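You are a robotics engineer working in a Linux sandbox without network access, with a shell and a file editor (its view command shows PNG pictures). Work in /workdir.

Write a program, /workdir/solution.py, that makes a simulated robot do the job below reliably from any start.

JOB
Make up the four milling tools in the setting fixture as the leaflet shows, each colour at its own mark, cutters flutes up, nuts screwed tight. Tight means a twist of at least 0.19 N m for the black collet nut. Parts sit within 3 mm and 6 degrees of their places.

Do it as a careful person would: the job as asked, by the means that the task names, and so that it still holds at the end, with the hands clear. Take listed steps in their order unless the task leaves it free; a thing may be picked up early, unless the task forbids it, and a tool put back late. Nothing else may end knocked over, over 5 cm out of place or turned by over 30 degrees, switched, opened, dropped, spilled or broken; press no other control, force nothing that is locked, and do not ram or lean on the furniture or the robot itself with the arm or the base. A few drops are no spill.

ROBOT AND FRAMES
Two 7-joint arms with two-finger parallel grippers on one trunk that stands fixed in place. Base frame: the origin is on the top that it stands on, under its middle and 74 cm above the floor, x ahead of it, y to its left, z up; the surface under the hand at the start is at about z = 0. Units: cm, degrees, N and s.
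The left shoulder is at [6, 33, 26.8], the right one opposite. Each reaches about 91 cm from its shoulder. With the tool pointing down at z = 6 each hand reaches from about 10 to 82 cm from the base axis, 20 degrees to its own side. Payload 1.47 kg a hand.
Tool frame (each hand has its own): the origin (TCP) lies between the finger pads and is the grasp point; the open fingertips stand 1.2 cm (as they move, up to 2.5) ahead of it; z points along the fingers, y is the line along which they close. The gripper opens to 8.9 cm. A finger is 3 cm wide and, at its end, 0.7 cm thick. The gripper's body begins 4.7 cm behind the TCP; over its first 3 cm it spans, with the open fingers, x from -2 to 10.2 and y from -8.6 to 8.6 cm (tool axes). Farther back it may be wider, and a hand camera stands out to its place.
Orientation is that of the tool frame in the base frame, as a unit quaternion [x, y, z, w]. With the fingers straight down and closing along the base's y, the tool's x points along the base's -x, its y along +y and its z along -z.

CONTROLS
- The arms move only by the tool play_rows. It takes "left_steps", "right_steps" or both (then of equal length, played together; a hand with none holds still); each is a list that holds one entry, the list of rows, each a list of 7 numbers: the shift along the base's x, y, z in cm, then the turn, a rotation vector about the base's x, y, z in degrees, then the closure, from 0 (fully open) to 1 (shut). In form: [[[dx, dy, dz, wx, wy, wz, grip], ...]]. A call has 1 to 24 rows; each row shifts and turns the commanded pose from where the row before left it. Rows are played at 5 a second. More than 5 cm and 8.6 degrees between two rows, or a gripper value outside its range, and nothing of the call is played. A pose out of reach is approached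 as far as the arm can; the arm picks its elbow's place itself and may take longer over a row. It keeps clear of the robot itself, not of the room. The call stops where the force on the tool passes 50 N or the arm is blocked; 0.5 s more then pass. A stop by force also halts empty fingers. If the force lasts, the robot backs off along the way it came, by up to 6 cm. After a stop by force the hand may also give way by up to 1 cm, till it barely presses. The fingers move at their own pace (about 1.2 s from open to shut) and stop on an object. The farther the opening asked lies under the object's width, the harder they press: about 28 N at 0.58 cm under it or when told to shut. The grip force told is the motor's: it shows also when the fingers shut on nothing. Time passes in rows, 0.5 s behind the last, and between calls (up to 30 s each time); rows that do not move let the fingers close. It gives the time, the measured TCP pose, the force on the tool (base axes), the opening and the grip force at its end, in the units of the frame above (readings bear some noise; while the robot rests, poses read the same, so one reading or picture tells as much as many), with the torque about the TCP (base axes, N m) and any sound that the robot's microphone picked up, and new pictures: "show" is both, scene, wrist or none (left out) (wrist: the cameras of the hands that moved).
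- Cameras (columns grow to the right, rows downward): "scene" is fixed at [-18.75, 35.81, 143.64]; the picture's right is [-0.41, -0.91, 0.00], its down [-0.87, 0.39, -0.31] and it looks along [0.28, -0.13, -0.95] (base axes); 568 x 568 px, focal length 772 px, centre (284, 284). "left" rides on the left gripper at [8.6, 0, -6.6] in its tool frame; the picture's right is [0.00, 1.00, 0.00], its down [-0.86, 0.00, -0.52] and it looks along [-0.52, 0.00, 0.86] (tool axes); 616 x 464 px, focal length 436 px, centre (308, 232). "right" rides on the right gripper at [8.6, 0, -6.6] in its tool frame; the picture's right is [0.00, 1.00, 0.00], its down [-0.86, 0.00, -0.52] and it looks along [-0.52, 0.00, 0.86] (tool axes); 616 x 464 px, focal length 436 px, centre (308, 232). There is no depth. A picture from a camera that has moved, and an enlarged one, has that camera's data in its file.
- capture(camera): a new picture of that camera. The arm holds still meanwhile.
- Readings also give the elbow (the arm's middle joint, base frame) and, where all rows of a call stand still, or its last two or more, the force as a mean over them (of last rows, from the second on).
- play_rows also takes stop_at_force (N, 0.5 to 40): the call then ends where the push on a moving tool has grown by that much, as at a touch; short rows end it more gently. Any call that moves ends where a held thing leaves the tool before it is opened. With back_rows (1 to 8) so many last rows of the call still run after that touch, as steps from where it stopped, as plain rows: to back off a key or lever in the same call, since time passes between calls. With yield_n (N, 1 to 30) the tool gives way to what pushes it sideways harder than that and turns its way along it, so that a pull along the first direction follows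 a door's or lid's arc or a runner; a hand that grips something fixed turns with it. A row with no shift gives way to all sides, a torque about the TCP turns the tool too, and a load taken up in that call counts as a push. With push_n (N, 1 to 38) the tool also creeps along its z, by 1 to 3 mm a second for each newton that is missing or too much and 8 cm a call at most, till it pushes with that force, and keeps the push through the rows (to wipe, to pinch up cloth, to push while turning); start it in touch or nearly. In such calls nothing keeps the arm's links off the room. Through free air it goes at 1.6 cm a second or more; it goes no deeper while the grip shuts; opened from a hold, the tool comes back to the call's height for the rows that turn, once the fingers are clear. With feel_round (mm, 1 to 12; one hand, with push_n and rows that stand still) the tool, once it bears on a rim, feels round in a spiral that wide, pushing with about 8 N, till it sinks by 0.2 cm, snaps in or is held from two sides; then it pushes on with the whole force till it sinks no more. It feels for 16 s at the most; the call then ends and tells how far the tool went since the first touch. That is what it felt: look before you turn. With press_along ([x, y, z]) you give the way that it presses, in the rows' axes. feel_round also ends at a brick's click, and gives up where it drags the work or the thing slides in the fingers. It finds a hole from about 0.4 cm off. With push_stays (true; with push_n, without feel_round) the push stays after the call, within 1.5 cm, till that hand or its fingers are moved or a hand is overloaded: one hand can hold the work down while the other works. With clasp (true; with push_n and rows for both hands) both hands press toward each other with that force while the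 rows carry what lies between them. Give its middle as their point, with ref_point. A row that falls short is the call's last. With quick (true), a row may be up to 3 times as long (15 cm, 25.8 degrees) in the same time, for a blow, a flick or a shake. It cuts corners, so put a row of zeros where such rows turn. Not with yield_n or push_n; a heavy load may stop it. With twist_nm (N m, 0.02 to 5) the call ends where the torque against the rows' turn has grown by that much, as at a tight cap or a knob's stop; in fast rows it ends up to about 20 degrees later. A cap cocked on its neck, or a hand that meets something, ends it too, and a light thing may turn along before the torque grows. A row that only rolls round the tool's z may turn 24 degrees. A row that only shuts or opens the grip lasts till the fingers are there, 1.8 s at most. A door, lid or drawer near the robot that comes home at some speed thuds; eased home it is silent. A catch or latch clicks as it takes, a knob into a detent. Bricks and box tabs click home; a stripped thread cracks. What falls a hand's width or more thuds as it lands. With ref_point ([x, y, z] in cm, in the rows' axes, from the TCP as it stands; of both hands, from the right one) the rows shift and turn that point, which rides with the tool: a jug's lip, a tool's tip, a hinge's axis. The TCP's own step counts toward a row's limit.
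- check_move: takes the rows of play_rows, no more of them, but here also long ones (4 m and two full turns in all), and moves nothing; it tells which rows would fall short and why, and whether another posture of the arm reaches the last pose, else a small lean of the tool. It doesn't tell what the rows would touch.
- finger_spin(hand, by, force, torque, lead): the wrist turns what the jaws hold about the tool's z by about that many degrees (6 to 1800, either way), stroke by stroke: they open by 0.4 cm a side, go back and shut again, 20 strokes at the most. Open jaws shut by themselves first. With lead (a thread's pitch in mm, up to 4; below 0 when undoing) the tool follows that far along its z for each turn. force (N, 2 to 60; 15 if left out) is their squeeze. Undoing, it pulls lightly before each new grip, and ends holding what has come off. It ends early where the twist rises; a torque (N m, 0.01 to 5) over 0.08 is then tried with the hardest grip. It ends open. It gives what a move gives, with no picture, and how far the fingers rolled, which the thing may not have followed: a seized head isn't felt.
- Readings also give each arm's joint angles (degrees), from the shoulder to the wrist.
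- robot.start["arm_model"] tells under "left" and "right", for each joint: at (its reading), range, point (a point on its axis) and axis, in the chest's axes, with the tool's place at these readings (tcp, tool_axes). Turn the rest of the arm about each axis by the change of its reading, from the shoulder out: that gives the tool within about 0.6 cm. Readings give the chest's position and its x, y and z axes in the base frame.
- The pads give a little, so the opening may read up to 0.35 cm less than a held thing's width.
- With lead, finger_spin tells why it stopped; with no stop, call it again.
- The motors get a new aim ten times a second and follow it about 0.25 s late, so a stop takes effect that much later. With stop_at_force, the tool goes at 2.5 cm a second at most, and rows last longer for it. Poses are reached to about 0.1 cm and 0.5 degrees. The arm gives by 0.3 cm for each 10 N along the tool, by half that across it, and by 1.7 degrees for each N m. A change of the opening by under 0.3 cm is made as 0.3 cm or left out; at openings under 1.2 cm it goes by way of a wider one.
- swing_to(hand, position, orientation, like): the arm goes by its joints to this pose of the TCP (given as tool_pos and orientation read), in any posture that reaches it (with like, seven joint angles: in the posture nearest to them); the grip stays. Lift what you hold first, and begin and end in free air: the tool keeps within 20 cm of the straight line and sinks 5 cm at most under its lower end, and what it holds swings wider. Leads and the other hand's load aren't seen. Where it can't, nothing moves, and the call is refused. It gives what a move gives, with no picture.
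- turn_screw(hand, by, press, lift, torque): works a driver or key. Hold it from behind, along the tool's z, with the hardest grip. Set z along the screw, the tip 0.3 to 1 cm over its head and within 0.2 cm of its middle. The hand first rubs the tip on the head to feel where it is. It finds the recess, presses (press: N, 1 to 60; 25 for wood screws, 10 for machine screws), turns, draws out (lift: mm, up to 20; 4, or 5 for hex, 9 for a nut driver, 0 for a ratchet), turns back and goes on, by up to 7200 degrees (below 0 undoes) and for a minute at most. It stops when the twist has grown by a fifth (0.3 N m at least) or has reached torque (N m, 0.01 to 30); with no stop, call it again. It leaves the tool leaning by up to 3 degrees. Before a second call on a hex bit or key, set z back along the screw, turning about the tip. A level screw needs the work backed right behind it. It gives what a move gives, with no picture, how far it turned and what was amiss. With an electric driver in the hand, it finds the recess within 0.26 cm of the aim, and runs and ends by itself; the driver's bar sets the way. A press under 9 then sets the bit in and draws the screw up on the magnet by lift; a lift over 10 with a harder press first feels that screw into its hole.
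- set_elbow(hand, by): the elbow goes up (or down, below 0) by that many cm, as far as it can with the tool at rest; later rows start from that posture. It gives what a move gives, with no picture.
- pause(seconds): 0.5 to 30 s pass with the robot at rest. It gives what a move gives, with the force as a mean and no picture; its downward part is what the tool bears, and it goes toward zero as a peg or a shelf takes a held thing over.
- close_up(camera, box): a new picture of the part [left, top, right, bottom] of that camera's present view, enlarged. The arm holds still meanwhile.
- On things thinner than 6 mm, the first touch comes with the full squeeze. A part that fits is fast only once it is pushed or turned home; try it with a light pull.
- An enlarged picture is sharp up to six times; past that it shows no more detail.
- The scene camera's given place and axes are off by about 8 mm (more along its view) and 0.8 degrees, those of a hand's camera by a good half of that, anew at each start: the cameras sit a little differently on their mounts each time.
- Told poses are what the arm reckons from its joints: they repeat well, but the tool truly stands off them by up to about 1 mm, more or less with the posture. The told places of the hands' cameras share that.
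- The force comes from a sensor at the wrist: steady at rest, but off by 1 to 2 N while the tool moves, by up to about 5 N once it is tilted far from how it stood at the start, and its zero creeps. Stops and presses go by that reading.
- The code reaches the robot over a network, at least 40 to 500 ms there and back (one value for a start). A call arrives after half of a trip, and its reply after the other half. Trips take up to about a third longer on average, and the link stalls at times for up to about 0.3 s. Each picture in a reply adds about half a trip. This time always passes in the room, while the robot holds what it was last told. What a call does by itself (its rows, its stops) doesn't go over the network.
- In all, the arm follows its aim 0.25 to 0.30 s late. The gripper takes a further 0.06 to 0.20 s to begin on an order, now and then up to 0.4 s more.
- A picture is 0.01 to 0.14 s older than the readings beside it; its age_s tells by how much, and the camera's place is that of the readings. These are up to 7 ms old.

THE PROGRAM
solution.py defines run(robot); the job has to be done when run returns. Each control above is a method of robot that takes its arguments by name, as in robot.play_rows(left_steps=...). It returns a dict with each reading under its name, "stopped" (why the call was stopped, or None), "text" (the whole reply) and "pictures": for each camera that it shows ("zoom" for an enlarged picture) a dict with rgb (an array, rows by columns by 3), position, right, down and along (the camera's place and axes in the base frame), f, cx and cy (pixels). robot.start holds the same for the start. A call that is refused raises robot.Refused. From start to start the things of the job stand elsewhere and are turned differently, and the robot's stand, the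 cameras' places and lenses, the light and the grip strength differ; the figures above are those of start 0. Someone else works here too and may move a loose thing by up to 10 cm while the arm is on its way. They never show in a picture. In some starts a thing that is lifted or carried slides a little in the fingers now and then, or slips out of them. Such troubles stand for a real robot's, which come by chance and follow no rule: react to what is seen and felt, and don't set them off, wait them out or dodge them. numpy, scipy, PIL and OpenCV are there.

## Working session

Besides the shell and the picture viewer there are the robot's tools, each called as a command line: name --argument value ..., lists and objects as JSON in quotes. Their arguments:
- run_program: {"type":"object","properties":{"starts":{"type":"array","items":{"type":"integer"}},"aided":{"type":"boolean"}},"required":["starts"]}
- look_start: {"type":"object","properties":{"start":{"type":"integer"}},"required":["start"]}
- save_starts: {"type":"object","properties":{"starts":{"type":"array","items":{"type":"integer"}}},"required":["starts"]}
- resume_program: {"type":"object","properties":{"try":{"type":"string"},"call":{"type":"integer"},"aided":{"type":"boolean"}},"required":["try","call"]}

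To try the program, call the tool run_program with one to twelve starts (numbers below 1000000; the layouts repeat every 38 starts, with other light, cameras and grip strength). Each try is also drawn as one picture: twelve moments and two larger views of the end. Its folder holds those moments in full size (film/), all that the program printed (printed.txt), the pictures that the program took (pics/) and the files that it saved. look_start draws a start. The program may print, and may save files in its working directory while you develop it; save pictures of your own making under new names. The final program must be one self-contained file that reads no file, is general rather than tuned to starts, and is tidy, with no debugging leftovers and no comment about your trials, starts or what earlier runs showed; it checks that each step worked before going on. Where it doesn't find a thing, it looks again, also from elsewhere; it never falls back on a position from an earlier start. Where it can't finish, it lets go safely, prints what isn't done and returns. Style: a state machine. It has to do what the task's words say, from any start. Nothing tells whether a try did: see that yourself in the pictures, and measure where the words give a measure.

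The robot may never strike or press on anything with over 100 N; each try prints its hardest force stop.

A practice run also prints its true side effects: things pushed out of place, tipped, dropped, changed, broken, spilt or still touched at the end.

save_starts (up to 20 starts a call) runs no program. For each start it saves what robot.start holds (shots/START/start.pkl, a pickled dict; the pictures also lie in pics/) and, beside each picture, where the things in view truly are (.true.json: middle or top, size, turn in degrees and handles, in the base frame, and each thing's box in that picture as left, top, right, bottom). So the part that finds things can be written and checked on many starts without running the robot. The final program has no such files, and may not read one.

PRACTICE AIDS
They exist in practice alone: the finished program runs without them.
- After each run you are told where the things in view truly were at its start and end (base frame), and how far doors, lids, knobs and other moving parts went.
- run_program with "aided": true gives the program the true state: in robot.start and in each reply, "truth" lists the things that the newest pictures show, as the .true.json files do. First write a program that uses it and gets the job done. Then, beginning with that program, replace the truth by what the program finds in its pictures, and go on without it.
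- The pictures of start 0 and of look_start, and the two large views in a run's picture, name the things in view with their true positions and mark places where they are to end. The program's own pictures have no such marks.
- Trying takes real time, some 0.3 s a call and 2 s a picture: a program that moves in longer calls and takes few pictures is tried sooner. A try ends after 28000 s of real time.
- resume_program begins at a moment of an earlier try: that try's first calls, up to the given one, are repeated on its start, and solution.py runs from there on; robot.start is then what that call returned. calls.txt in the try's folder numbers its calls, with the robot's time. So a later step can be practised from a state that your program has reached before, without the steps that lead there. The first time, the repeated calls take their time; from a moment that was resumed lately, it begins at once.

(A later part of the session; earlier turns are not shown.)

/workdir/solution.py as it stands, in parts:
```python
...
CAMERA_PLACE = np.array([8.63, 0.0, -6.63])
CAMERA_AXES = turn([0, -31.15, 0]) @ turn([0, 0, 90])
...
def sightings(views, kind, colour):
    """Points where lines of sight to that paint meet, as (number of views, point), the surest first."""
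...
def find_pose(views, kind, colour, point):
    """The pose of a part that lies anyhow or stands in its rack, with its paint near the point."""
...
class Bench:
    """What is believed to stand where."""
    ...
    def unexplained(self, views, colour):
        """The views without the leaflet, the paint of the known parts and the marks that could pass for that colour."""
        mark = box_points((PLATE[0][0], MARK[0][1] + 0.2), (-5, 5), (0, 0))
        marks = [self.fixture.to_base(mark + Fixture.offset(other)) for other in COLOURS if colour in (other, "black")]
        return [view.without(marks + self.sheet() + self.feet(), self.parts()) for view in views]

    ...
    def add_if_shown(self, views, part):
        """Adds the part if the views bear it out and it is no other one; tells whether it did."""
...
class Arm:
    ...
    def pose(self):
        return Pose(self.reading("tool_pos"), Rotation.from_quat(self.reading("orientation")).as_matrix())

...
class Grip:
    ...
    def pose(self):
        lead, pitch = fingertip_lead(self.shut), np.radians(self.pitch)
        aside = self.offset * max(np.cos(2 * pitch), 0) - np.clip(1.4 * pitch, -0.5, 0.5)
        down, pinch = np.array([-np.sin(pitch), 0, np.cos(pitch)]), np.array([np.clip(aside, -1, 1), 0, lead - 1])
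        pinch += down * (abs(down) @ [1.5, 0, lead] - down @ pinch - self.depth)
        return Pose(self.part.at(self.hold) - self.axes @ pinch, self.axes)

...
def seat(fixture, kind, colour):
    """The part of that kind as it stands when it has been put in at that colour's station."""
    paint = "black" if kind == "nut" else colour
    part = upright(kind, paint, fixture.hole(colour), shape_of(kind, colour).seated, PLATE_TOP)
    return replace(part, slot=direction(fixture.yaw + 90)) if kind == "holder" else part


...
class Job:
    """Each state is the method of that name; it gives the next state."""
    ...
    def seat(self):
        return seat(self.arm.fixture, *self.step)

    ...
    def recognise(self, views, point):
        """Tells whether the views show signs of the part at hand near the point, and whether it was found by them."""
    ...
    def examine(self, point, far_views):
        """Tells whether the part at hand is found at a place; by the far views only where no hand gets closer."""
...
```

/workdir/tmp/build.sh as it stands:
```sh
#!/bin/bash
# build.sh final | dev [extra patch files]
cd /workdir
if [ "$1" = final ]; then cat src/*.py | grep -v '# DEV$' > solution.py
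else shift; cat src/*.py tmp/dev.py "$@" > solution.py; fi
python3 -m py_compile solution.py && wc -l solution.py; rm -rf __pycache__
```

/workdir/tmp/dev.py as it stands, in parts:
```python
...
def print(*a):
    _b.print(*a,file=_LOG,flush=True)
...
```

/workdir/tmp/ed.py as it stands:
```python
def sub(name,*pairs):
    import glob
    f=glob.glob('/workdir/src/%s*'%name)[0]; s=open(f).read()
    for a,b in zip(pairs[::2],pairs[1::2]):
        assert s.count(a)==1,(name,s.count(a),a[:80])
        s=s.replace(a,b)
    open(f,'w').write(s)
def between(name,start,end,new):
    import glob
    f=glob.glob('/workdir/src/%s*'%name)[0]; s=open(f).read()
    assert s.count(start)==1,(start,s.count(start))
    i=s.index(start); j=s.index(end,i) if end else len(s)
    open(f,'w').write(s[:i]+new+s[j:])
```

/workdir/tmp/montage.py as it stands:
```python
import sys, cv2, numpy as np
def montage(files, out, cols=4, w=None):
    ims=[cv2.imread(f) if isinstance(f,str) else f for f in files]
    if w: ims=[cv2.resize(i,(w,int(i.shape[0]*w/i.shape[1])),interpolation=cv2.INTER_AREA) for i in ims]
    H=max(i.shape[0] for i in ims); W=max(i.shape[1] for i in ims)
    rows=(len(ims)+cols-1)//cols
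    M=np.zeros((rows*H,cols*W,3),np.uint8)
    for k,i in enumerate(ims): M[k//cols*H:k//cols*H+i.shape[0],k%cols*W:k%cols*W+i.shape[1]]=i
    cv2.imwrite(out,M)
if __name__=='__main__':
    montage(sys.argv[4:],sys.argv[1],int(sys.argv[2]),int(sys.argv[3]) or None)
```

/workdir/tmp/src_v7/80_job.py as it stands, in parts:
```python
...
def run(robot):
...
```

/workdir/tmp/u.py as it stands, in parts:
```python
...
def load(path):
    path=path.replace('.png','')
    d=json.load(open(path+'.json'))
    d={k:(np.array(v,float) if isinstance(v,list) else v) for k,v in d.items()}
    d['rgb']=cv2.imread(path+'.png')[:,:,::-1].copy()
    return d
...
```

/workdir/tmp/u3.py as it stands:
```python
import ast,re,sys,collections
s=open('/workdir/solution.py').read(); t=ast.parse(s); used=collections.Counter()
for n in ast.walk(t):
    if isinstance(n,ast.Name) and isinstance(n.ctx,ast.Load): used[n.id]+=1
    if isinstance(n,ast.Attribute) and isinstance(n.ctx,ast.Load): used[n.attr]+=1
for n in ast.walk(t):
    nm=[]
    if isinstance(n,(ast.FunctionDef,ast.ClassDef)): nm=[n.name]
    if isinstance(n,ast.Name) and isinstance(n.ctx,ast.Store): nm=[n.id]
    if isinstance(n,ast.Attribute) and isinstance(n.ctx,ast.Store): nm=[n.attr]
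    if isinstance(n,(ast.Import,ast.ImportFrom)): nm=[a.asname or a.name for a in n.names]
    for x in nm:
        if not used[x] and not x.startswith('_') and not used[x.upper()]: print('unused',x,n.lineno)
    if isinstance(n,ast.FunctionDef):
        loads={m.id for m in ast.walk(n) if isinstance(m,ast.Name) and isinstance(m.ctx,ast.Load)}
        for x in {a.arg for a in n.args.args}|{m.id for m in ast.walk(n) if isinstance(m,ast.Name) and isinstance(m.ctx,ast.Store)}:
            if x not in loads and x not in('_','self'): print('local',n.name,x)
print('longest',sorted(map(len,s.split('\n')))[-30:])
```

```bash
cd /workdir/tmp; python3 - <<'E'
from ed import *
between('80','    def recognise(','    def examine(','''    def recognise(self, views, point):
        """Tells whether the views show signs of the part at hand near the point, and whether it was found by them."""
        kind, colour, tried = self.kind, self.seat.colour, []
        views = self.bench.unexplained(views, colour)
        for support, place in sightings(views, kind, colour):
            untried = len(tried) < 3 and all(np.linalg.norm(place - other) > 3 for other in tried)
            if untried and support > 1.4 and np.linalg.norm(place - point) < 6:
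                tried.append(place)
                if self.bench.add_if_shown(views, find_pose(views, kind, colour, place)):
                    return True, True
        return bool(tried), False

''')
E
cat > x10.py <<'E'
from lib import *
X=views('060_start641'); X=[x for x in X if (x['kind'],x['colour'])==('cutter','yellow')]
pt=np.array([24.2,35.5,5.0])
def aims(x):
    v=x['view']; ax=v.pose.axes; eye=v.pose.position+ax@CAMERA_PLACE
    return min(np.linalg.norm(eye+d*ax@CAMERA_AXES[:,2]-pt) for d in(26,37))<1.5
G=[x for x in X if aims(x)][:5]; x=G[-1]; print([g['n'] for g in G])
j=Job.__new__(Job); j.bench=b=Bench(); b.fixture=x['fixture']; b.leaflet=x['leaflet']; b.loose=list(x['loose']); j.kind,j.colour='cutter','yellow'
class A: fixture=b.fixture
j.arm=A
print(j.recognise([g['view'] for g in G],pt))
E
python3 x10.py; cd ..; tmp/build.sh final; cp -r src tmp/src_v8; cp solution.py tmp/final_v8.py; cd tmp; python3 u3.py; grep -c DEV ../solution.py
```

```text
[85, 87, 89, 91, 93]
 examine yellow cutter [24.45 40.99  5.18] 177 [0.5  0.41 0.37 0.36 0.3 ]
 examine yellow cutter [24.19 35.49  4.8 ] 0 [0.81 0.8  0.78 0.74 0.38]
(True, True)
2261 solution.py
unused run 2254
longest [117, 117, 117, 117, 117, 117, 117, 117, 118, 118, 118, 118, 118, 118, 118, 118, 118, 118, 119, 119, 119, 119, 119, 120, 120, 120, 120, 120, 120, 120]
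0
```

run_program --starts '[725,730,732,735,738,744,746,748,751,753,755,757]'

```text
start 725: the program ran to its end; ended at 1002 s after 448 calls; force stops 0; side effects: none; picture: runs/061_start725/film.png
truly, at the start (base frame, cm): red tool holder middle [28.4, 38.0, 6.8], turned -47.0 degrees; red collet middle [33.3, -38.4, 2.3], turned -98.0 degrees; yellow tool holder middle [19.8, 35.3, 6.8], turned -112.0 degrees; yellow collet middle [31.7, -49.1, 2.3], turned -98.0 degrees; yellow milling cutter middle [45.1, -37.6, 4.8], turned -81.0 degrees; green tool holder middle [31.1, 29.4, 6.8], turned -2.0 degrees; green collet middle [34.1, -33.1, 2.3], turned -98.0 degrees; green milling cutter middle [45.9, -43.0, 4.8], turned -81.0 degrees; blue tool holder middle [22.5, 26.7, 6.8], turned -62.0 degrees; blue collet middle [32.5, -43.7, 2.3], turned -98.0 degrees; blue milling cutter middle [44.2, -32.3, 4.8], turned -81.0 degrees; black collet nut middle [17.6, -29.5, 1.3], turned 118.0 degrees; black collet nut middle [19.4, -38.0, 1.3], turned 93.0 degrees; black collet nut middle [18.5, -44.6, 1.3], turned 77.0 degrees; black collet nut middle [18.1, -51.4, 1.3], turned 65.0 degrees; holder stand middle [25.4, 32.3, 3.9], turned -72.0 degrees
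truly, at the end (base frame, cm): red tool holder middle [29.0, 8.5, 6.8], turned -91.0 degrees; red collet middle [29.1, 8.6, 12.3], turned -31.0 degrees; yellow tool holder middle [29.0, -0.5, 6.8], turned 89.0 degrees; yellow collet middle [29.0, -0.5, 12.3], turned -13.0 degrees; yellow milling cutter middle [29.0, -0.5, 14.6], turned -21.0 degrees; green tool holder middle [29.0, -9.5, 6.8], turned -91.0 degrees; green milling cutter middle [29.0, -9.5, 14.6], turned -23.0 degrees; blue tool holder middle [29.0, -18.5, 6.8], turned -91.0 degrees; blue milling cutter middle [29.0, -18.5, 14.6], turned -50.0 degrees; black collet nut middle [29.0, 8.5, 13.0], turned 110.0 degrees; black collet nut middle [29.0, -0.5, 13.0], turned -148.0 degrees; black collet nut middle [29.0, -9.5, 13.0], turned 170.0 degrees; black collet nut middle [29.0, -18.5, 13.0], turned 156.0 degrees
All four tools are made up.

start 730: the program ran to its end; ended at 1022 s after 469 calls; force stops 0; side effects: none; picture: runs/061_start730/film.png
truly, at the start (base frame, cm): red tool holder middle [38.6, 29.8, 6.8], turned -77.0 degrees; red collet middle [31.7, -35.9, 2.3], turned -85.0 degrees; red milling cutter middle [52.1, -45.4, 4.8], turned -55.0 degrees; yellow tool holder middle [29.8, 31.6, 6.8], turned -142.0 degrees; yellow collet middle [32.6, -46.7, 2.3], turned -85.0 degrees; yellow milling cutter middle [45.9, -36.6, 4.8], turned -55.0 degrees; green tool holder middle [36.8, 21.0, 6.8], turned -32.0 degrees; green collet middle [31.2, -30.5, 2.3], turned -85.0 degrees; green milling cutter middle [49.0, -41.0, 4.8], turned -55.0 degrees; blue tool holder middle [28.0, 22.8, 6.8], turned -92.0 degrees; blue collet middle [32.2, -41.3, 2.3], turned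 -85.0 degrees; blue milling cutter middle [42.8, -32.1, 4.8], turned -55.0 degrees; black collet nut middle [19.4, -26.1, 1.3], turned 85.0 degrees; black collet nut middle [17.8, -38.7, 1.3], turned 115.0 degrees; black collet nut middle [24.8, -41.6, 1.3], turned 88.0 degrees; black collet nut middle [15.5, -49.4, 1.3], turned 64.0 degrees
truly, at the end (base frame, cm): red tool holder middle [29.0, 8.5, 6.8], turned -91.0 degrees; red collet middle [29.0, 8.5, 12.3], turned -16.0 degrees; yellow tool holder middle [29.0, -0.5, 6.8], turned 89.0 degrees; yellow collet middle [29.0, -0.6, 12.3], turned -5.0 degrees; yellow milling cutter middle [29.0, -0.6, 14.6], turned 3.0 degrees; green tool holder middle [29.0, -9.5, 6.8], turned -91.0 degrees; green collet middle [29.0, -9.5, 12.3], turned -47.0 degrees; green milling cutter middle [29.0, -9.5, 14.6], turned 13.0 degrees; blue tool holder middle [29.0, -18.5, 6.8], turned -91.0 degrees; blue collet middle [29.0, -18.5, 12.3], turned -35.0 degrees; blue milling cutter middle [29.0, -18.5, 14.6], turned -25.0 degrees; black collet nut middle [29.0, -18.5, 13.0], turned 148.0 degrees; black collet nut middle [29.0, -0.5, 13.0], turned 157.0 degrees; black collet nut middle [29.0, -9.5, 13.0], turned -168.0 degrees
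carry: the black nut has left the fingers
All four tools are made up.

start 732: the program ran to its end; ended at 954 s after 424 calls; force stops 0; side effects: none; picture: runs/061_start732/film.png
truly, at the start (base frame, cm): red tool holder middle [37.2, -41.8, 6.8], turned 130.0 degrees; red collet middle [33.4, 37.7, 2.3], turned 95.0 degrees; red milling cutter middle [22.7, 45.7, 4.8], turned 74.0 degrees; yellow tool holder middle [45.9, -39.5, 6.8], turned 65.0 degrees; yellow collet middle [32.6, 48.4, 2.3], turned 95.0 degrees; yellow milling cutter middle [19.7, 35.3, 4.8], turned 74.0 degrees; green tool holder middle [34.9, -33.1, 6.8], turned 175.0 degrees; green collet middle [33.8, 32.3, 2.3], turned 95.0 degrees; green milling cutter middle [21.2, 40.5, 4.8], turned 74.0 degrees; blue tool holder middle [43.6, -30.8, 6.8], turned 115.0 degrees; blue collet middle [33.0, 43.1, 2.3], turned 95.0 degrees; blue milling cutter middle [18.2, 30.1, 4.8], turned 74.0 degrees; black collet nut middle [50.1, 12.4, 1.3], turned -115.0 degrees; black collet nut middle [48.1, 21.6, 1.3], turned -72.0 degrees; black collet nut middle [43.3, 28.0, 1.3], turned -89.0 degrees; black collet nut middle [49.9, 43.6, 1.3], turned -91.0 degrees
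truly, at the end (base frame, cm): red tool holder middle [36.0, -13.5, 6.8], turned -91.0 degrees; red milling cutter middle [36.1, -13.5, 14.6], turned -22.0 degrees; yellow tool holder middle [36.0, -4.5, 6.8], turned 89.0 degrees; yellow milling cutter middle [36.0, -4.5, 14.6], turned 11.0 degrees; green tool holder middle [36.0, 4.5, 6.8], turned -91.0 degrees; green collet middle [36.0, 4.4, 12.3], turned 53.0 degrees; green milling cutter middle [36.0, 4.4, 14.6], turned 3.0 degrees; blue tool holder middle [36.0, 13.5, 6.8], turned -91.0 degrees; blue collet middle [36.0, 13.5, 12.3], turned 41.0 degrees; blue milling cutter middle [36.0, 13.5, 14.6], turned 53.0 degrees; black collet nut middle [36.0, -13.5, 13.0], turned -145.0 degrees; black collet nut middle [36.0, -4.5, 13.0], turned -106.0 degrees; black collet nut middle [36.0, 4.5, 13.0], turned -128.0 degrees; black collet nut middle [36.0, 13.5, 13.0], turned -135.0 degrees
All four tools are made up.

start 735: the program ran to its end; ended at 1009 s after 457 calls; force stops 0; side effects: none; picture: runs/061_start735/film.png
truly, at the start (base frame, cm): red tool holder middle [25.3, 21.4, 6.8], turned -47.0 degrees; red collet middle [31.5, -51.2, 2.3], turned -82.0 degrees; red milling cutter middle [43.3, -62.8, 4.8], turned -94.0 degrees; yellow tool holder middle [16.7, 18.7, 6.8], turned -112.0 degrees; yellow collet middle [32.9, -62.0, 2.3], turned -82.0 degrees; yellow milling cutter middle [44.0, -52.0, 4.8], turned -94.0 degrees; green tool holder middle [28.1, 12.9, 6.8], turned -2.0 degrees; green collet middle [30.7, -45.9, 2.3], turned -82.0 degrees; green milling cutter middle [43.6, -57.4, 4.8], turned -94.0 degrees; blue tool holder middle [19.5, 10.1, 6.8],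 turned -62.0 degrees; blue collet middle [32.2, -56.6, 2.3], turned -82.0 degrees; blue milling cutter middle [44.4, -46.6, 4.8], turned -94.0 degrees; black collet nut middle [20.1, -29.2, 1.3], turned 111.0 degrees; black collet nut middle [17.2, -46.2, 1.3], turned 59.0 degrees; black collet nut middle [14.7, -53.8, 1.3], turned 96.0 degrees; black collet nut middle [15.6, -60.9, 1.3], turned 66.0 degrees
truly, at the end (base frame, cm): red tool holder middle [29.0, -1.5, 6.8], turned -91.0 degrees; red collet middle [29.0, -1.5, 12.3], turned 5.0 degrees; red milling cutter middle [29.0, -1.5, 14.6], turned -3.0 degrees; yellow tool holder middle [29.0, -10.5, 6.8], turned -91.0 degrees; yellow collet middle [29.0, -10.4, 12.3], turned 7.0 degrees; yellow milling cutter middle [29.0, -10.4, 14.6], turned -25.0 degrees; green tool holder middle [29.0, -19.5, 6.8], turned -91.0 degrees; green collet middle [29.0, -19.5, 12.3], turned -26.0 degrees; green milling cutter middle [29.0, -19.5, 14.6], turned -32.0 degrees; blue tool holder middle [29.0, -28.4, 6.8], turned -91.0 degrees; blue milling cutter middle [29.1, -28.5, 14.6], turned -65.0 degrees; black collet nut middle [29.0, -28.4, 13.0], turned 73.0 degrees; black collet nut middle [29.0, -1.5, 13.0], turned 161.0 degrees; black collet nut middle [29.0, -10.5, 13.0], turned -153.0 degrees; black collet nut middle [29.0, -19.5, 13.0], turned 172.0 degrees; collet block middle [31.8, -53.9, 0.9], turned -82.0 degrees
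All four tools are made up.

start 738: the program ran to its end; ended at 1265 s after 477 calls; force stops 0; side effects: none; picture: runs/061_start738/film.png
truly, at the start (base frame, cm): red tool holder middle [26.8, 23.5, 6.8], turned -49.0 degrees; red collet middle [33.9, -46.8, 2.3], turned -88.0 degrees; red milling cutter middle [46.6, -57.3, 4.8], turned -77.0 degrees; yellow tool holder middle [18.1, 21.1, 6.8], turned -114.0 degrees; yellow collet middle [34.3, -57.6, 2.3], turned -88.0 degrees; yellow milling cutter middle [44.2, -46.8, 4.8], turned -77.0 degrees; green tool holder middle [29.2, 14.8, 6.8], turned -4.0 degrees; green collet middle [33.7, -41.4, 2.3], turned -88.0 degrees; green milling cutter middle [45.4, -52.1, 4.8], turned -77.0 degrees; blue tool holder middle [20.6, 12.4, 6.8], turned -64.0 degrees; blue collet middle [34.1, -52.2, 2.3], turned -88.0 degrees; blue milling cutter middle [43.0, -41.6, 4.8], turned -77.0 degrees; black collet nut middle [16.9, -27.2, 1.3], turned 58.0 degrees; black collet nut middle [25.7, -42.7, 1.3], turned 98.0 degrees; holder stand middle [23.7, 17.9, 3.9], turned -74.0 degrees; leaflet middle [53.1, -10.9, 13.3], turned -88.0 degrees
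truly, at the end (base frame, cm): red tool holder middle [29.0, -1.5, 6.8], turned -91.0 degrees; red collet middle [29.0, -1.4, 12.3], turned -9.0 degrees; red milling cutter middle [29.0, -1.4, 14.6], turned 6.0 degrees; yellow tool holder middle [29.0, -10.5, 6.8], turned -91.0 degrees; yellow collet middle [29.0, -10.4, 12.3], turned -1.0 degrees; yellow milling cutter middle [29.0, -10.4, 14.6], turned -13.0 degrees; green tool holder middle [29.0, -19.4, 6.8], turned -91.0 degrees; green collet middle [29.0, -19.4, 12.3], turned -46.0 degrees; green milling cutter middle [29.0, -19.4, 14.6], turned -23.0 degrees; blue tool holder middle [29.0, -28.5, 6.8], turned -91.0 degrees; blue collet middle [29.0, -28.4, 12.3], turned -51.0 degrees; blue milling cutter middle [29.0, -28.4, 14.6], turned -54.0 degrees; black collet nut middle [29.0, -28.5, 13.0], turned -11.0 degrees; black collet nut middle [29.0, -10.5, 13.0], turned -160.0 degrees; black collet nut middle [29.0, -1.5, 13.0], turned -179.0 degrees; black collet nut middle [29.0, -19.4, 13.0], turned -179.0 degrees
grasp: the red holder has left the fingers
grasp: the green collet has left the fingers
All four tools are made up.

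start 744: the program ran to its end; ended at 1330 s after 610 calls; force stops 0; side effects: none; picture: runs/061_start744/film.png
truly, at the start (base frame, cm): red tool holder middle [51.6, 52.0, 6.8], turned -86.0 degrees; red collet middle [31.4, -16.1, 2.3], turned -84.0 degrees; yellow tool holder middle [43.2, 55.2, 6.8], turned -151.0 degrees; yellow collet middle [32.6, -26.8, 2.3], turned -84.0 degrees; yellow milling cutter middle [43.7, -19.1, 4.8], turned -106.0 degrees; green tool holder middle [48.5, 43.6, 6.8], turned -41.0 degrees; green collet middle [30.9, -10.7, 2.3], turned -84.0 degrees; blue tool holder middle [40.0, 46.8, 6.8], turned -101.0 degrees; blue collet middle [32.0, -21.5, 2.3], turned -84.0 degrees; blue milling cutter middle [45.2, -13.9, 4.8], turned -106.0 degrees; black collet nut middle [19.4, -4.9, 1.3], turned 105.0 degrees; black collet nut middle [12.2, -7.4, 1.3], turned 78.0 degrees; black collet nut middle [13.8, -22.5, 1.3], turned 120.0 degrees; black collet nut middle [19.6, -33.6, 1.3], turned 88.0 degrees; leaflet middle [48.2, 13.1, 13.3], turned -89.0 degrees; holder stand middle [45.8, 49.4, 3.9], turned -111.0 degrees
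truly, at the end (base frame, cm): red tool holder middle [29.0, 28.5, 6.8], turned -91.0 degrees; red milling cutter middle [28.9, 28.5, 14.6], turned -59.0 degrees; yellow tool holder middle [29.0, 19.5, 6.8], turned 89.0 degrees; yellow milling cutter middle [29.0, 19.5, 14.6], turned -84.0 degrees; green tool holder middle [29.0, 10.5, 6.8], turned -91.0 degrees; green collet middle [29.0, 10.6, 12.3], turned -70.0 degrees; green milling cutter middle [29.0, 10.6, 14.6], turned -61.0 degrees; blue tool holder middle [29.0, 1.5, 6.8], turned 89.0 degrees; blue collet middle [29.0, 1.5, 12.3], turned -82.0 degrees; blue milling cutter middle [29.0, 1.5, 14.6], turned -111.0 degrees; black collet nut middle [29.0, 28.5, 13.0], turned 165.0 degrees; black collet nut middle [29.0, 19.5, 13.0], turned 64.0 degrees; black collet nut middle [29.0, 10.5, 13.0], turned 129.0 degrees; black collet nut middle [29.0, 1.5, 13.0], turned 116.0 degrees; holder stand middle [45.8, 49.4, 3.9], turned -111.0 degrees
release: the red cutter is not seen in its place
search: the red cutter is nowhere to be seen
carry: the black nut has left the fingers
All four tools are made up.

start 746: the program ran to its end; ended at 1219 s after 439 calls; force stops 0; side effects: none; picture: runs/061_start746/film.png
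truly, at the start (base frame, cm): red tool holder middle [49.4, 51.6, 6.8], turned -78.0 degrees; red collet middle [31.8, -20.7, 2.3], turned -99.0 degrees; yellow tool holder middle [40.6, 53.6, 6.8], turned -143.0 degrees; yellow collet middle [30.2, -31.3, 2.3], turned -99.0 degrees; yellow milling cutter middle [47.3, -17.2, 4.8], turned -66.0 degrees; green tool holder middle [47.4, 42.8, 6.8], turned -33.0 degrees; green collet middle [32.6, -15.3, 2.3], turned -99.0 degrees; green milling cutter middle [49.6, -22.2, 4.8], turned -66.0 degrees; blue tool holder middle [38.6, 44.8, 6.8], turned -93.0 degrees; blue collet middle [31.0, -26.0, 2.3], turned -99.0 degrees; blue milling cutter middle [45.1, -12.3, 4.8], turned -66.0 degrees; black collet nut middle [18.1, -2.0, 1.3], turned 87.0 degrees; black collet nut middle [10.2, -17.7, 1.3], turned 72.0 degrees; black collet nut middle [22.4, -19.5, 1.3], turned 88.0 degrees; black collet nut middle [19.4, -29.4, 1.3], turned 117.0 degrees; holder stand middle [44.0, 48.2, 3.9], turned -103.0 degrees
truly, at the end (base frame, cm): red tool holder middle [29.0, 28.5, 6.8], turned -91.0 degrees; red collet middle [29.0, 28.5, 12.3], turned -46.0 degrees; red milling cutter middle [29.0, 28.5, 14.6], turned -5.0 degrees; yellow tool holder middle [29.0, 19.5, 6.8], turned 89.0 degrees; yellow collet middle [29.0, 19.6, 12.3], turned -61.0 degrees; yellow milling cutter middle [29.0, 19.6, 14.6], turned -46.0 degrees; green tool holder middle [29.0, 10.5, 6.8], turned -91.0 degrees; green collet middle [29.0, 10.5, 12.3], turned -85.0 degrees; green milling cutter middle [29.0, 10.5, 14.6], turned -19.0 degrees; blue tool holder middle [29.0, 1.5, 6.8], turned 89.0 degrees; blue milling cutter middle [29.0, 1.5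, 14.6], turned -73.0 degrees; black collet nut middle [29.0, 28.5, 13.0], turned 165.0 degrees; black collet nut middle [29.0, 10.5, 13.0], turned 53.0 degrees; black collet nut middle [29.0, 19.5, 13.0], turned 80.0 degrees; black collet nut middle [29.0, 1.5, 13.0], turned 133.0 degrees; holder stand middle [44.0, 48.2, 3.9], turned -103.0 degrees
All four tools are made up.

start 748: the program ran to its end; ended at 1037 s after 412 calls; force stops 0; side effects: none; picture: runs/061_start748/film.png
truly, at the start (base frame, cm): red tool holder middle [37.5, 47.1, 6.8], turned -76.0 degrees; red collet middle [30.8, -26.5, 2.3], turned -88.0 degrees; red milling cutter middle [43.3, -34.5, 4.8], turned -76.0 degrees; yellow tool holder middle [28.7, 48.8, 6.8], turned -141.0 degrees; yellow collet middle [31.3, -37.3, 2.3], turned -88.0 degrees; yellow milling cutter middle [40.8, -24.0, 4.8], turned -76.0 degrees; green tool holder middle [35.8, 38.2, 6.8], turned -31.0 degrees; green collet middle [30.6, -21.1, 2.3], turned -88.0 degrees; green milling cutter middle [42.1, -29.2, 4.8], turned -76.0 degrees; blue tool holder middle [27.0, 39.9, 6.8], turned -91.0 degrees; blue collet middle [31.0, -31.9, 2.3], turned -88.0 degrees; blue milling cutter middle [39.5, -18.7, 4.8], turned -76.0 degrees; black collet nut middle [18.1, -28.2, 1.3], turned 94.0 degrees; black collet nut middle [23.5, -34.4, 1.3], turned 92.0 degrees; black collet nut middle [28.9, -45.1, 1.3], turned 76.0 degrees; leaflet middle [58.6, -0.3, 13.3], turned -92.0 degrees
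truly, at the end (base frame, cm): red tool holder middle [29.0, 18.5, 6.8], turned -91.0 degrees; yellow tool holder middle [29.0, 9.5, 6.8], turned 89.0 degrees; yellow collet middle [29.0, 9.5, 12.3], turned -16.0 degrees; green tool holder middle [29.0, 0.5, 6.8], turned -91.0 degrees; green collet middle [29.0, 0.5, 12.3], turned -78.0 degrees; blue tool holder middle [29.0, -8.5, 6.8], turned 89.0 degrees; blue collet middle [29.0, -8.5, 12.3], turned -44.0 degrees; blue milling cutter middle [29.0, -8.5, 14.6], turned -81.0 degrees; black collet nut middle [29.0, 18.5, 13.0], turned 103.0 degrees; black collet nut middle [29.0, 0.5, 13.0], turned 156.0 degrees; black collet nut middle [29.0, -8.5, 13.0], turned 150.0 degrees; holder stand middle [32.2, 43.5, 3.9], turned -101.0 degrees
All four tools are made up.

start 751: the program ran to its end; ended at 1081 s after 415 calls; force stops 0; side effects: none; picture: runs/061_start751/film.png
truly, at the start (base frame, cm): red tool holder middle [38.4, 48.9, 6.8], turned -36.0 degrees; red collet middle [31.9, -29.8, 2.3], turned -78.0 degrees; red milling cutter middle [50.0, -36.7, 4.8], turned -107.0 degrees; yellow tool holder middle [30.5, 44.6, 6.8], turned -101.0 degrees; yellow collet middle [34.2, -40.3, 2.3], turned -78.0 degrees; yellow milling cutter middle [53.2, -26.4, 4.8], turned -107.0 degrees; green tool holder middle [42.7, 41.0, 6.8], turned 9.0 degrees; green collet middle [30.8, -24.5, 2.3], turned -78.0 degrees; green milling cutter middle [51.6, -31.6, 4.8], turned -107.0 degrees; blue tool holder middle [34.8, 36.7, 6.8], turned -51.0 degrees; blue collet middle [33.1, -35.1, 2.3], turned -78.0 degrees; blue milling cutter middle [54.9, -21.3, 4.8], turned -107.0 degrees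; black collet nut middle [22.8, -35.8, 1.3], turned 74.0 degrees; black collet nut middle [29.0, -47.3, 1.3], turned 100.0 degrees; holder stand middle [36.6, 42.8, 3.9], turned -61.0 degrees; leaflet middle [50.0, 7.3, 13.3], turned -94.0 degrees
truly, at the end (base frame, cm): red tool holder middle [29.0, 18.5, 6.8], turned -91.0 degrees; red collet middle [29.0, 18.5, 12.3], turned -18.0 degrees; red milling cutter middle [29.0, 18.5, 14.6], turned -36.0 degrees; yellow tool holder middle [29.0, 9.5, 6.8], turned 89.0 degrees; yellow collet middle [28.9, 9.5, 12.3], turned -1.0 degrees; yellow milling cutter middle [28.9, 9.5, 14.6], turned -56.0 degrees; green tool holder middle [29.0, 0.5, 6.8], turned -91.0 degrees; green collet middle [29.0, 0.5, 12.3], turned -43.0 degrees; green milling cutter middle [29.0, 0.6, 14.6], turned -54.0 degrees; blue tool holder middle [29.0, -8.5, 6.8], turned -91.0 degrees; blue collet middle [29.0, -8.5, 12.3], turned -28.0 degrees; blue milling cutter middle [28.9, -8.5, 14.6], turned -75.0 degrees; black collet nut middle [29.0, 18.5, 13.0], turned 111.0 degrees; black collet nut middle [29.0, 9.5, 13.0], turned 136.0 degrees; black collet nut middle [29.0, 0.5, 13.0], turned 144.0 degrees; black collet nut middle [29.0, -8.5, 13.0], turned 173.0 degrees
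All four tools are made up.

start 753: the program ran to its end; ended at 1052 s after 447 calls; force stops 0; side effects: none; picture: runs/061_start753/film.png
truly, at the start (base frame, cm): red tool holder middle [40.9, 28.4, 6.8], turned -42.0 degrees; red collet middle [30.6, -51.0, 2.3], turned -88.0 degrees; red milling cutter middle [40.1, -46.4, 4.8], turned -109.0 degrees; yellow tool holder middle [32.6, 24.9, 6.8], turned -107.0 degrees; yellow collet middle [31.0, -61.8, 2.3], turned -88.0 degrees; yellow milling cutter middle [43.6, -36.2, 4.8], turned -109.0 degrees; green tool holder middle [44.4, 20.1, 6.8], turned 3.0 degrees; green collet middle [30.4, -45.6, 2.3], turned -88.0 degrees; green milling cutter middle [41.8, -41.3, 4.8], turned -109.0 degrees; blue tool holder middle [36.1, 16.6, 6.8], turned -57.0 degrees; blue collet middle [30.8, -56.4, 2.3], turned -88.0 degrees; blue milling cutter middle [45.3, -31.1, 4.8], turned -109.0 degrees; black collet nut middle [17.8, -35.3, 1.3], turned 97.0 degrees; holder stand middle [38.5, 22.5, 3.9], turned -67.0 degrees; leaflet middle [59.7, -14.8, 13.3], turned -90.0 degrees; cutter block middle [42.7, -38.7, 1.4], turned -109.0 degrees
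truly, at the end (base frame, cm): red tool holder middle [29.0, -1.5, 6.8], turned -91.0 degrees; red collet middle [29.0, -1.4, 12.3], turned 2.0 degrees; red milling cutter middle [29.0, -1.4, 14.6], turned -35.0 degrees; yellow tool holder middle [29.0, -10.5, 6.8], turned -91.0 degrees; yellow milling cutter middle [29.0, -10.5, 14.6], turned -62.0 degrees; green tool holder middle [29.0, -19.5, 6.8], turned -91.0 degrees; green milling cutter middle [29.0, -19.4, 14.6], turned -67.0 degrees; blue tool holder middle [29.0, -28.5, 6.8], turned -91.0 degrees; blue collet middle [29.1, -28.5, 12.3], turned -31.0 degrees; blue milling cutter middle [29.1, -28.5, 14.6], turned -100.0 degrees; black collet nut middle [29.0, -19.5, 13.0], turned 153.0 degrees; black collet nut middle [29.0, -1.5, 13.0], turned -167.0 degrees; black collet nut middle [29.0, -10.5, 13.0], turned -163.0 degrees; black collet nut middle [26.8, -49.0, 2.3], turned 81.0 degrees; collet block middle [30.8, -53.8, 0.9], turned -89.0 degrees
carry: the black nut has left the fingers
carry: the black nut has left the fingers
approach: no hand can take the black nut to its place
approach: no hand can take the black nut to its place
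approach: no hand can take the black nut to its place
Not done: blue nut not fitted, blue nut not tight

start 755: the program ran to its end; ended at 932 s after 410 calls; force stops 0; side effects: none; picture: runs/061_start755/film.png
truly, at the start (base frame, cm): red tool holder middle [31.2, -40.5, 6.8], turned 78.0 degrees; red collet middle [35.0, 34.6, 2.3], turned 92.0 degrees; red milling cutter middle [24.8, 46.3, 4.8], turned 87.0 degrees; yellow tool holder middle [38.4, -45.8, 6.8], turned 13.0 degrees; yellow collet middle [34.6, 45.4, 2.3], turned 92.0 degrees; yellow milling cutter middle [24.1, 35.5, 4.8], turned 87.0 degrees; green tool holder middle [36.5, -33.3, 6.8], turned 123.0 degrees; green collet middle [35.2, 29.2, 2.3], turned 92.0 degrees; green milling cutter middle [24.5, 40.9, 4.8], turned 87.0 degrees; blue tool holder middle [43.8, -38.6, 6.8], turned 63.0 degrees; blue collet middle [34.8, 40.0, 2.3], turned 92.0 degrees; blue milling cutter middle [23.8, 30.1, 4.8], turned 87.0 degrees; black collet nut middle [52.9, 11.6, 1.3], turned -109.0 degrees; black collet nut middle [46.5, 27.7, 1.3], turned -54.0 degrees; black collet nut middle [41.4, 39.3, 1.3], turned -89.0 degrees; black collet nut middle [54.2, 44.0, 1.3], turned -116.0 degrees
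truly, at the end (base frame, cm): red tool holder middle [36.0, -13.5, 6.8], turned 89.0 degrees; red milling cutter middle [35.9, -13.4, 14.6], turned -7.0 degrees; yellow tool holder middle [36.0, -4.5, 6.8], turned 89.0 degrees; yellow milling cutter middle [36.0, -4.5, 14.6], turned 23.0 degrees; green tool holder middle [36.0, 4.5, 6.8], turned -91.0 degrees; green collet middle [36.0, 4.4, 12.3], turned 57.0 degrees; green milling cutter middle [36.0, 4.4, 14.6], turned 18.0 degrees; blue tool holder middle [36.0, 13.5, 6.8], turned 89.0 degrees; blue collet middle [36.0, 13.5, 12.3], turned 46.0 degrees; blue milling cutter middle [36.0, 13.5, 14.6], turned 63.0 degrees; black collet nut middle [36.0, -13.5, 13.0], turned -144.0 degrees; black collet nut middle [36.0, -4.5, 13.0], turned -93.0 degrees; black collet nut middle [36.0, 4.5, 13.0], turned 160.0 degrees; black collet nut middle [36.0, 13.5, 13.0], turned -162.0 degrees; holder stand middle [37.4, -39.5, 3.9], turned 53.0 degrees
All four tools are made up.

start 757: the program ran to its end; ended at 1166 s after 433 calls; force stops 0; side effects: none; picture: runs/061_start757/film.png
truly, at the start (base frame, cm): red tool holder middle [39.5, 56.9, 6.8], turned -77.0 degrees; red collet middle [28.2, -10.4, 2.3], turned -92.0 degrees; red milling cutter middle [41.6, -24.7, 4.8], turned -90.0 degrees; yellow tool holder middle [30.7, 58.7, 6.8], turned -142.0 degrees; yellow collet middle [27.9, -21.1, 2.3], turned -92.0 degrees; yellow milling cutter middle [41.6, -13.9, 4.8], turned -90.0 degrees; green tool holder middle [37.7, 48.1, 6.8], turned -32.0 degrees; green collet middle [28.4, -5.0, 2.3], turned -92.0 degrees; green milling cutter middle [41.6, -19.3, 4.8], turned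 -90.0 degrees; blue tool holder middle [28.9, 49.9, 6.8], turned -92.0 degrees; blue collet middle [28.0, -15.7, 2.3], turned -92.0 degrees; blue milling cutter middle [41.6, -8.5, 4.8], turned -90.0 degrees; black collet nut middle [10.0, -6.5, 1.3], turned 90.0 degrees; black collet nut middle [21.1, -10.0, 1.3], turned 89.0 degrees; black collet nut middle [8.2, -21.1, 1.3], turned 74.0 degrees; black collet nut middle [19.8, -26.1, 1.3], turned 111.0 degrees
truly, at the end (base frame, cm): red tool holder middle [24.0, 33.5, 6.8], turned -91.0 degrees; red collet middle [24.0, 33.5, 12.3], turned -30.0 degrees; red milling cutter middle [24.0, 33.4, 14.6], turned -33.0 degrees; yellow tool holder middle [24.0, 24.5, 6.8], turned 89.0 degrees; yellow collet middle [24.0, 24.5, 12.3], turned -51.0 degrees; yellow milling cutter middle [24.0, 24.5, 14.6], turned -63.0 degrees; green tool holder middle [24.0, 15.5, 6.8], turned -91.0 degrees; green collet middle [24.0, 15.5, 12.3], turned -77.0 degrees; green milling cutter middle [24.0, 15.5, 14.6], turned -41.0 degrees; blue tool holder middle [24.0, 6.5, 6.8], turned 89.0 degrees; blue milling cutter middle [24.0, 6.5, 14.6], turned -91.0 degrees; black collet nut middle [24.0, 33.5, 13.0], turned 180.0 degrees; black collet nut middle [24.0, 24.5, 13.0], turned 133.0 degrees; black collet nut middle [24.0, 15.5, 13.0], turned 72.0 degrees; black collet nut middle [24.0, 6.5, 13.0], turned 133.0 degrees; holder stand middle [34.2, 53.4, 3.9], turned -102.0 degrees
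All four tools are made up.
```

```bash
cd /workdir/tmp; cat > x11.py <<'E'
import json,glob,numpy as np,cv2
def shots(run,P,half,pick):
    out=[]
    for f in sorted(glob.glob('/workdir/runs/%s/pics/*t.json'%run)):
        k=json.load(open(f)); v=np.array(P)-k['position']; z=v@k['along']
        if z<5: continue
        u=k['cx']+k['f']*(v@k['right'])/z; w=k['cy']+k['f']*(v@k['down'])/z
        if 50<u<566 and 40<w<370 and z<45: out.append((f,u,w,k['f']/z))
    res=[]
    for i in pick:
        f,u,w,s=out[i]; im=cv2.imread(f[:-4]+'png'); h=half*s; c=150/h
        im=cv2.warpAffine(im,np.array([[c,0,150-c*u],[0,c,150-c*w]]),(300,300),flags=cv2.INTER_CUBIC)
        t=run[-3:]+' '+f.split('/')[-1][:-5]+' y%.0f'%P[1]
        cv2.putText(im,t,(3,14),0,.5,(0,0,0),3); cv2.putText(im,t,(3,14),0,.5,(255,255,255),1); res.append(im)
    return res
I=shots('061_start725',(29,8.5,15),7,[-1])+shots('061_start730',(29,8.5,15),7,[-1,-2])+shots('061_start748',(29,18.5,15),7,[-1])+shots('061_start748',(29,9.5,15),7,[-1,-2])+shots('061_start748',(29,.5,15),7,[-1])+shots('061_start744',(29,28.5,15),7,[-1])+shots('061_start753',(26.8,-49,2.3),9,[-1,-2,-3,-4])
cv2.imwrite('v.png',np.vstack([np.hstack(I[i:i+4]) for i in(0,4,8)]))
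E
python3 x11.py
```

```text
(no output)
```

View /workdir/tmp/v.png

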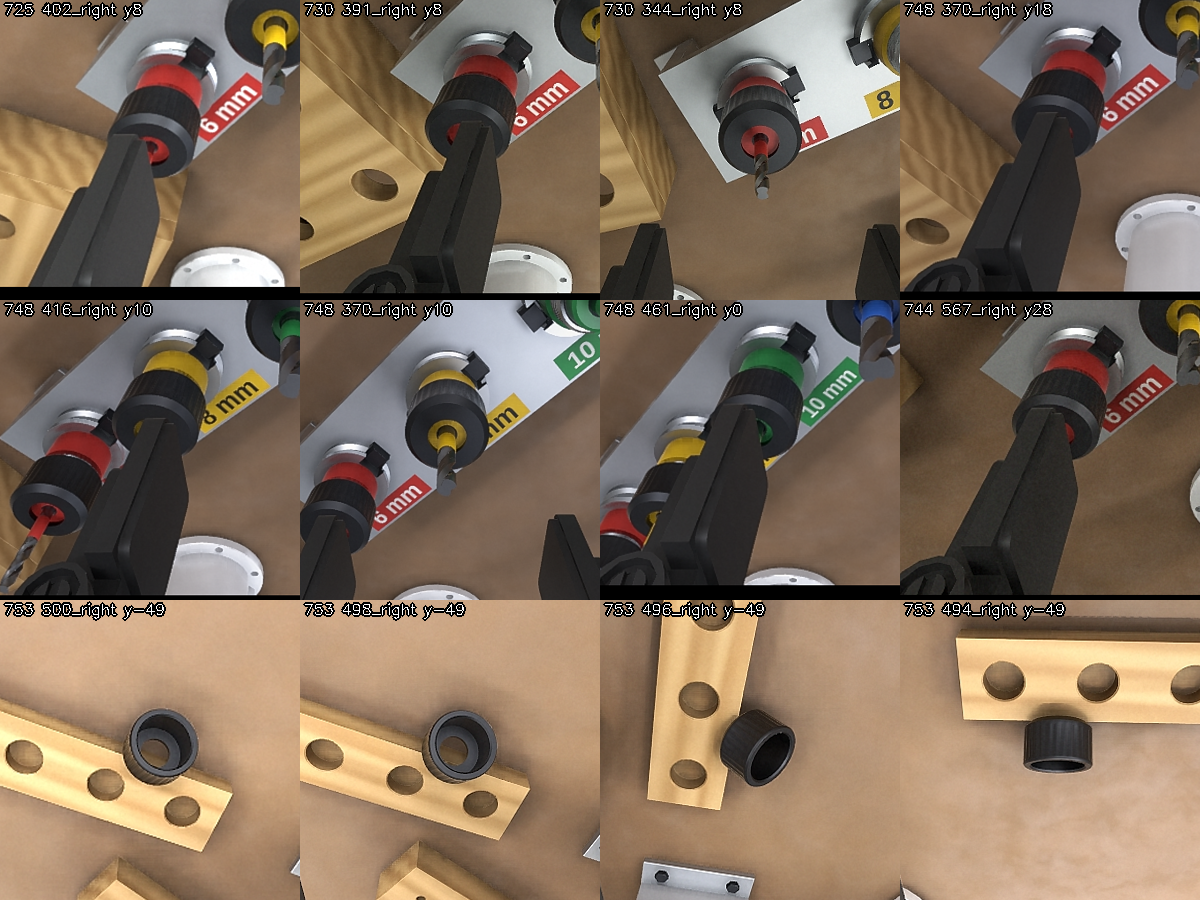

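```bash
cd /workdir/tmp; sed -i '/^I=/,$d' x11.py; cat >> x11.py <<'E'
I=shots('061_start725',(29,8.5,15),7,[-2,-3])+shots('061_start748',(29,.5,15),7,[-2,-3])
cv2.imwrite('v.png',np.hstack(I))
E
python3 x11.py; cd ..; cmp solution.py runs/061_start757/solution.py && echo same as tested; grep -n "open(\|pickle\|truth\|DEV\|imwrite" solution.py; sed -n 1,28p solution.py
```

```text
same as tested
"""Makes up four milling tools in the setting fixture, in the leaflet's order:
holders, collets, cutters, nuts.

Every part is a body of revolution that is found by fitting its outline to the
pictures of the hand cameras; those are first calibrated on the fixture.
Units are cm, degrees, N and N m; poses are in the base frame unless noted.
"""
from collections import Counter
from contextlib import suppress
from copy import copy
from dataclasses import dataclass, replace
from enum import Enum, auto
from functools import cache, cached_property
from itertools import combinations, product

import cv2
import numpy as np
from scipy.optimize import least_squares
from scipy.spatial.transform import Rotation

UP = np.array([0.0, 0.0, 1.0])


class Trouble(Exception):
    """A step did not work as it should."""


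class PartLost(Trouble):
```

View /workdir/tmp/v.png

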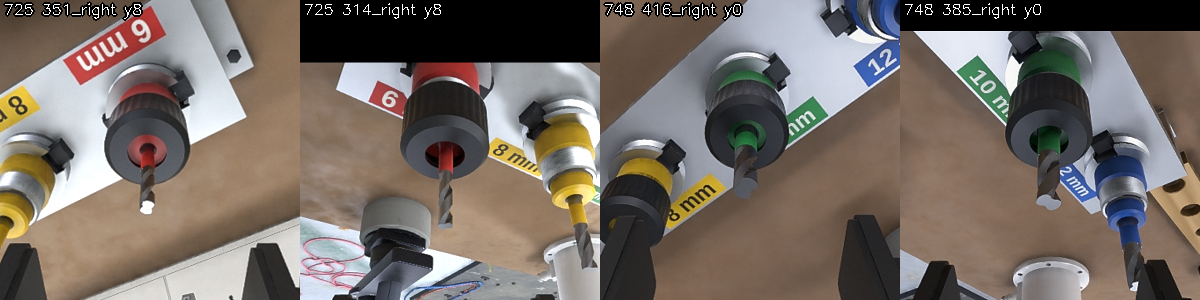

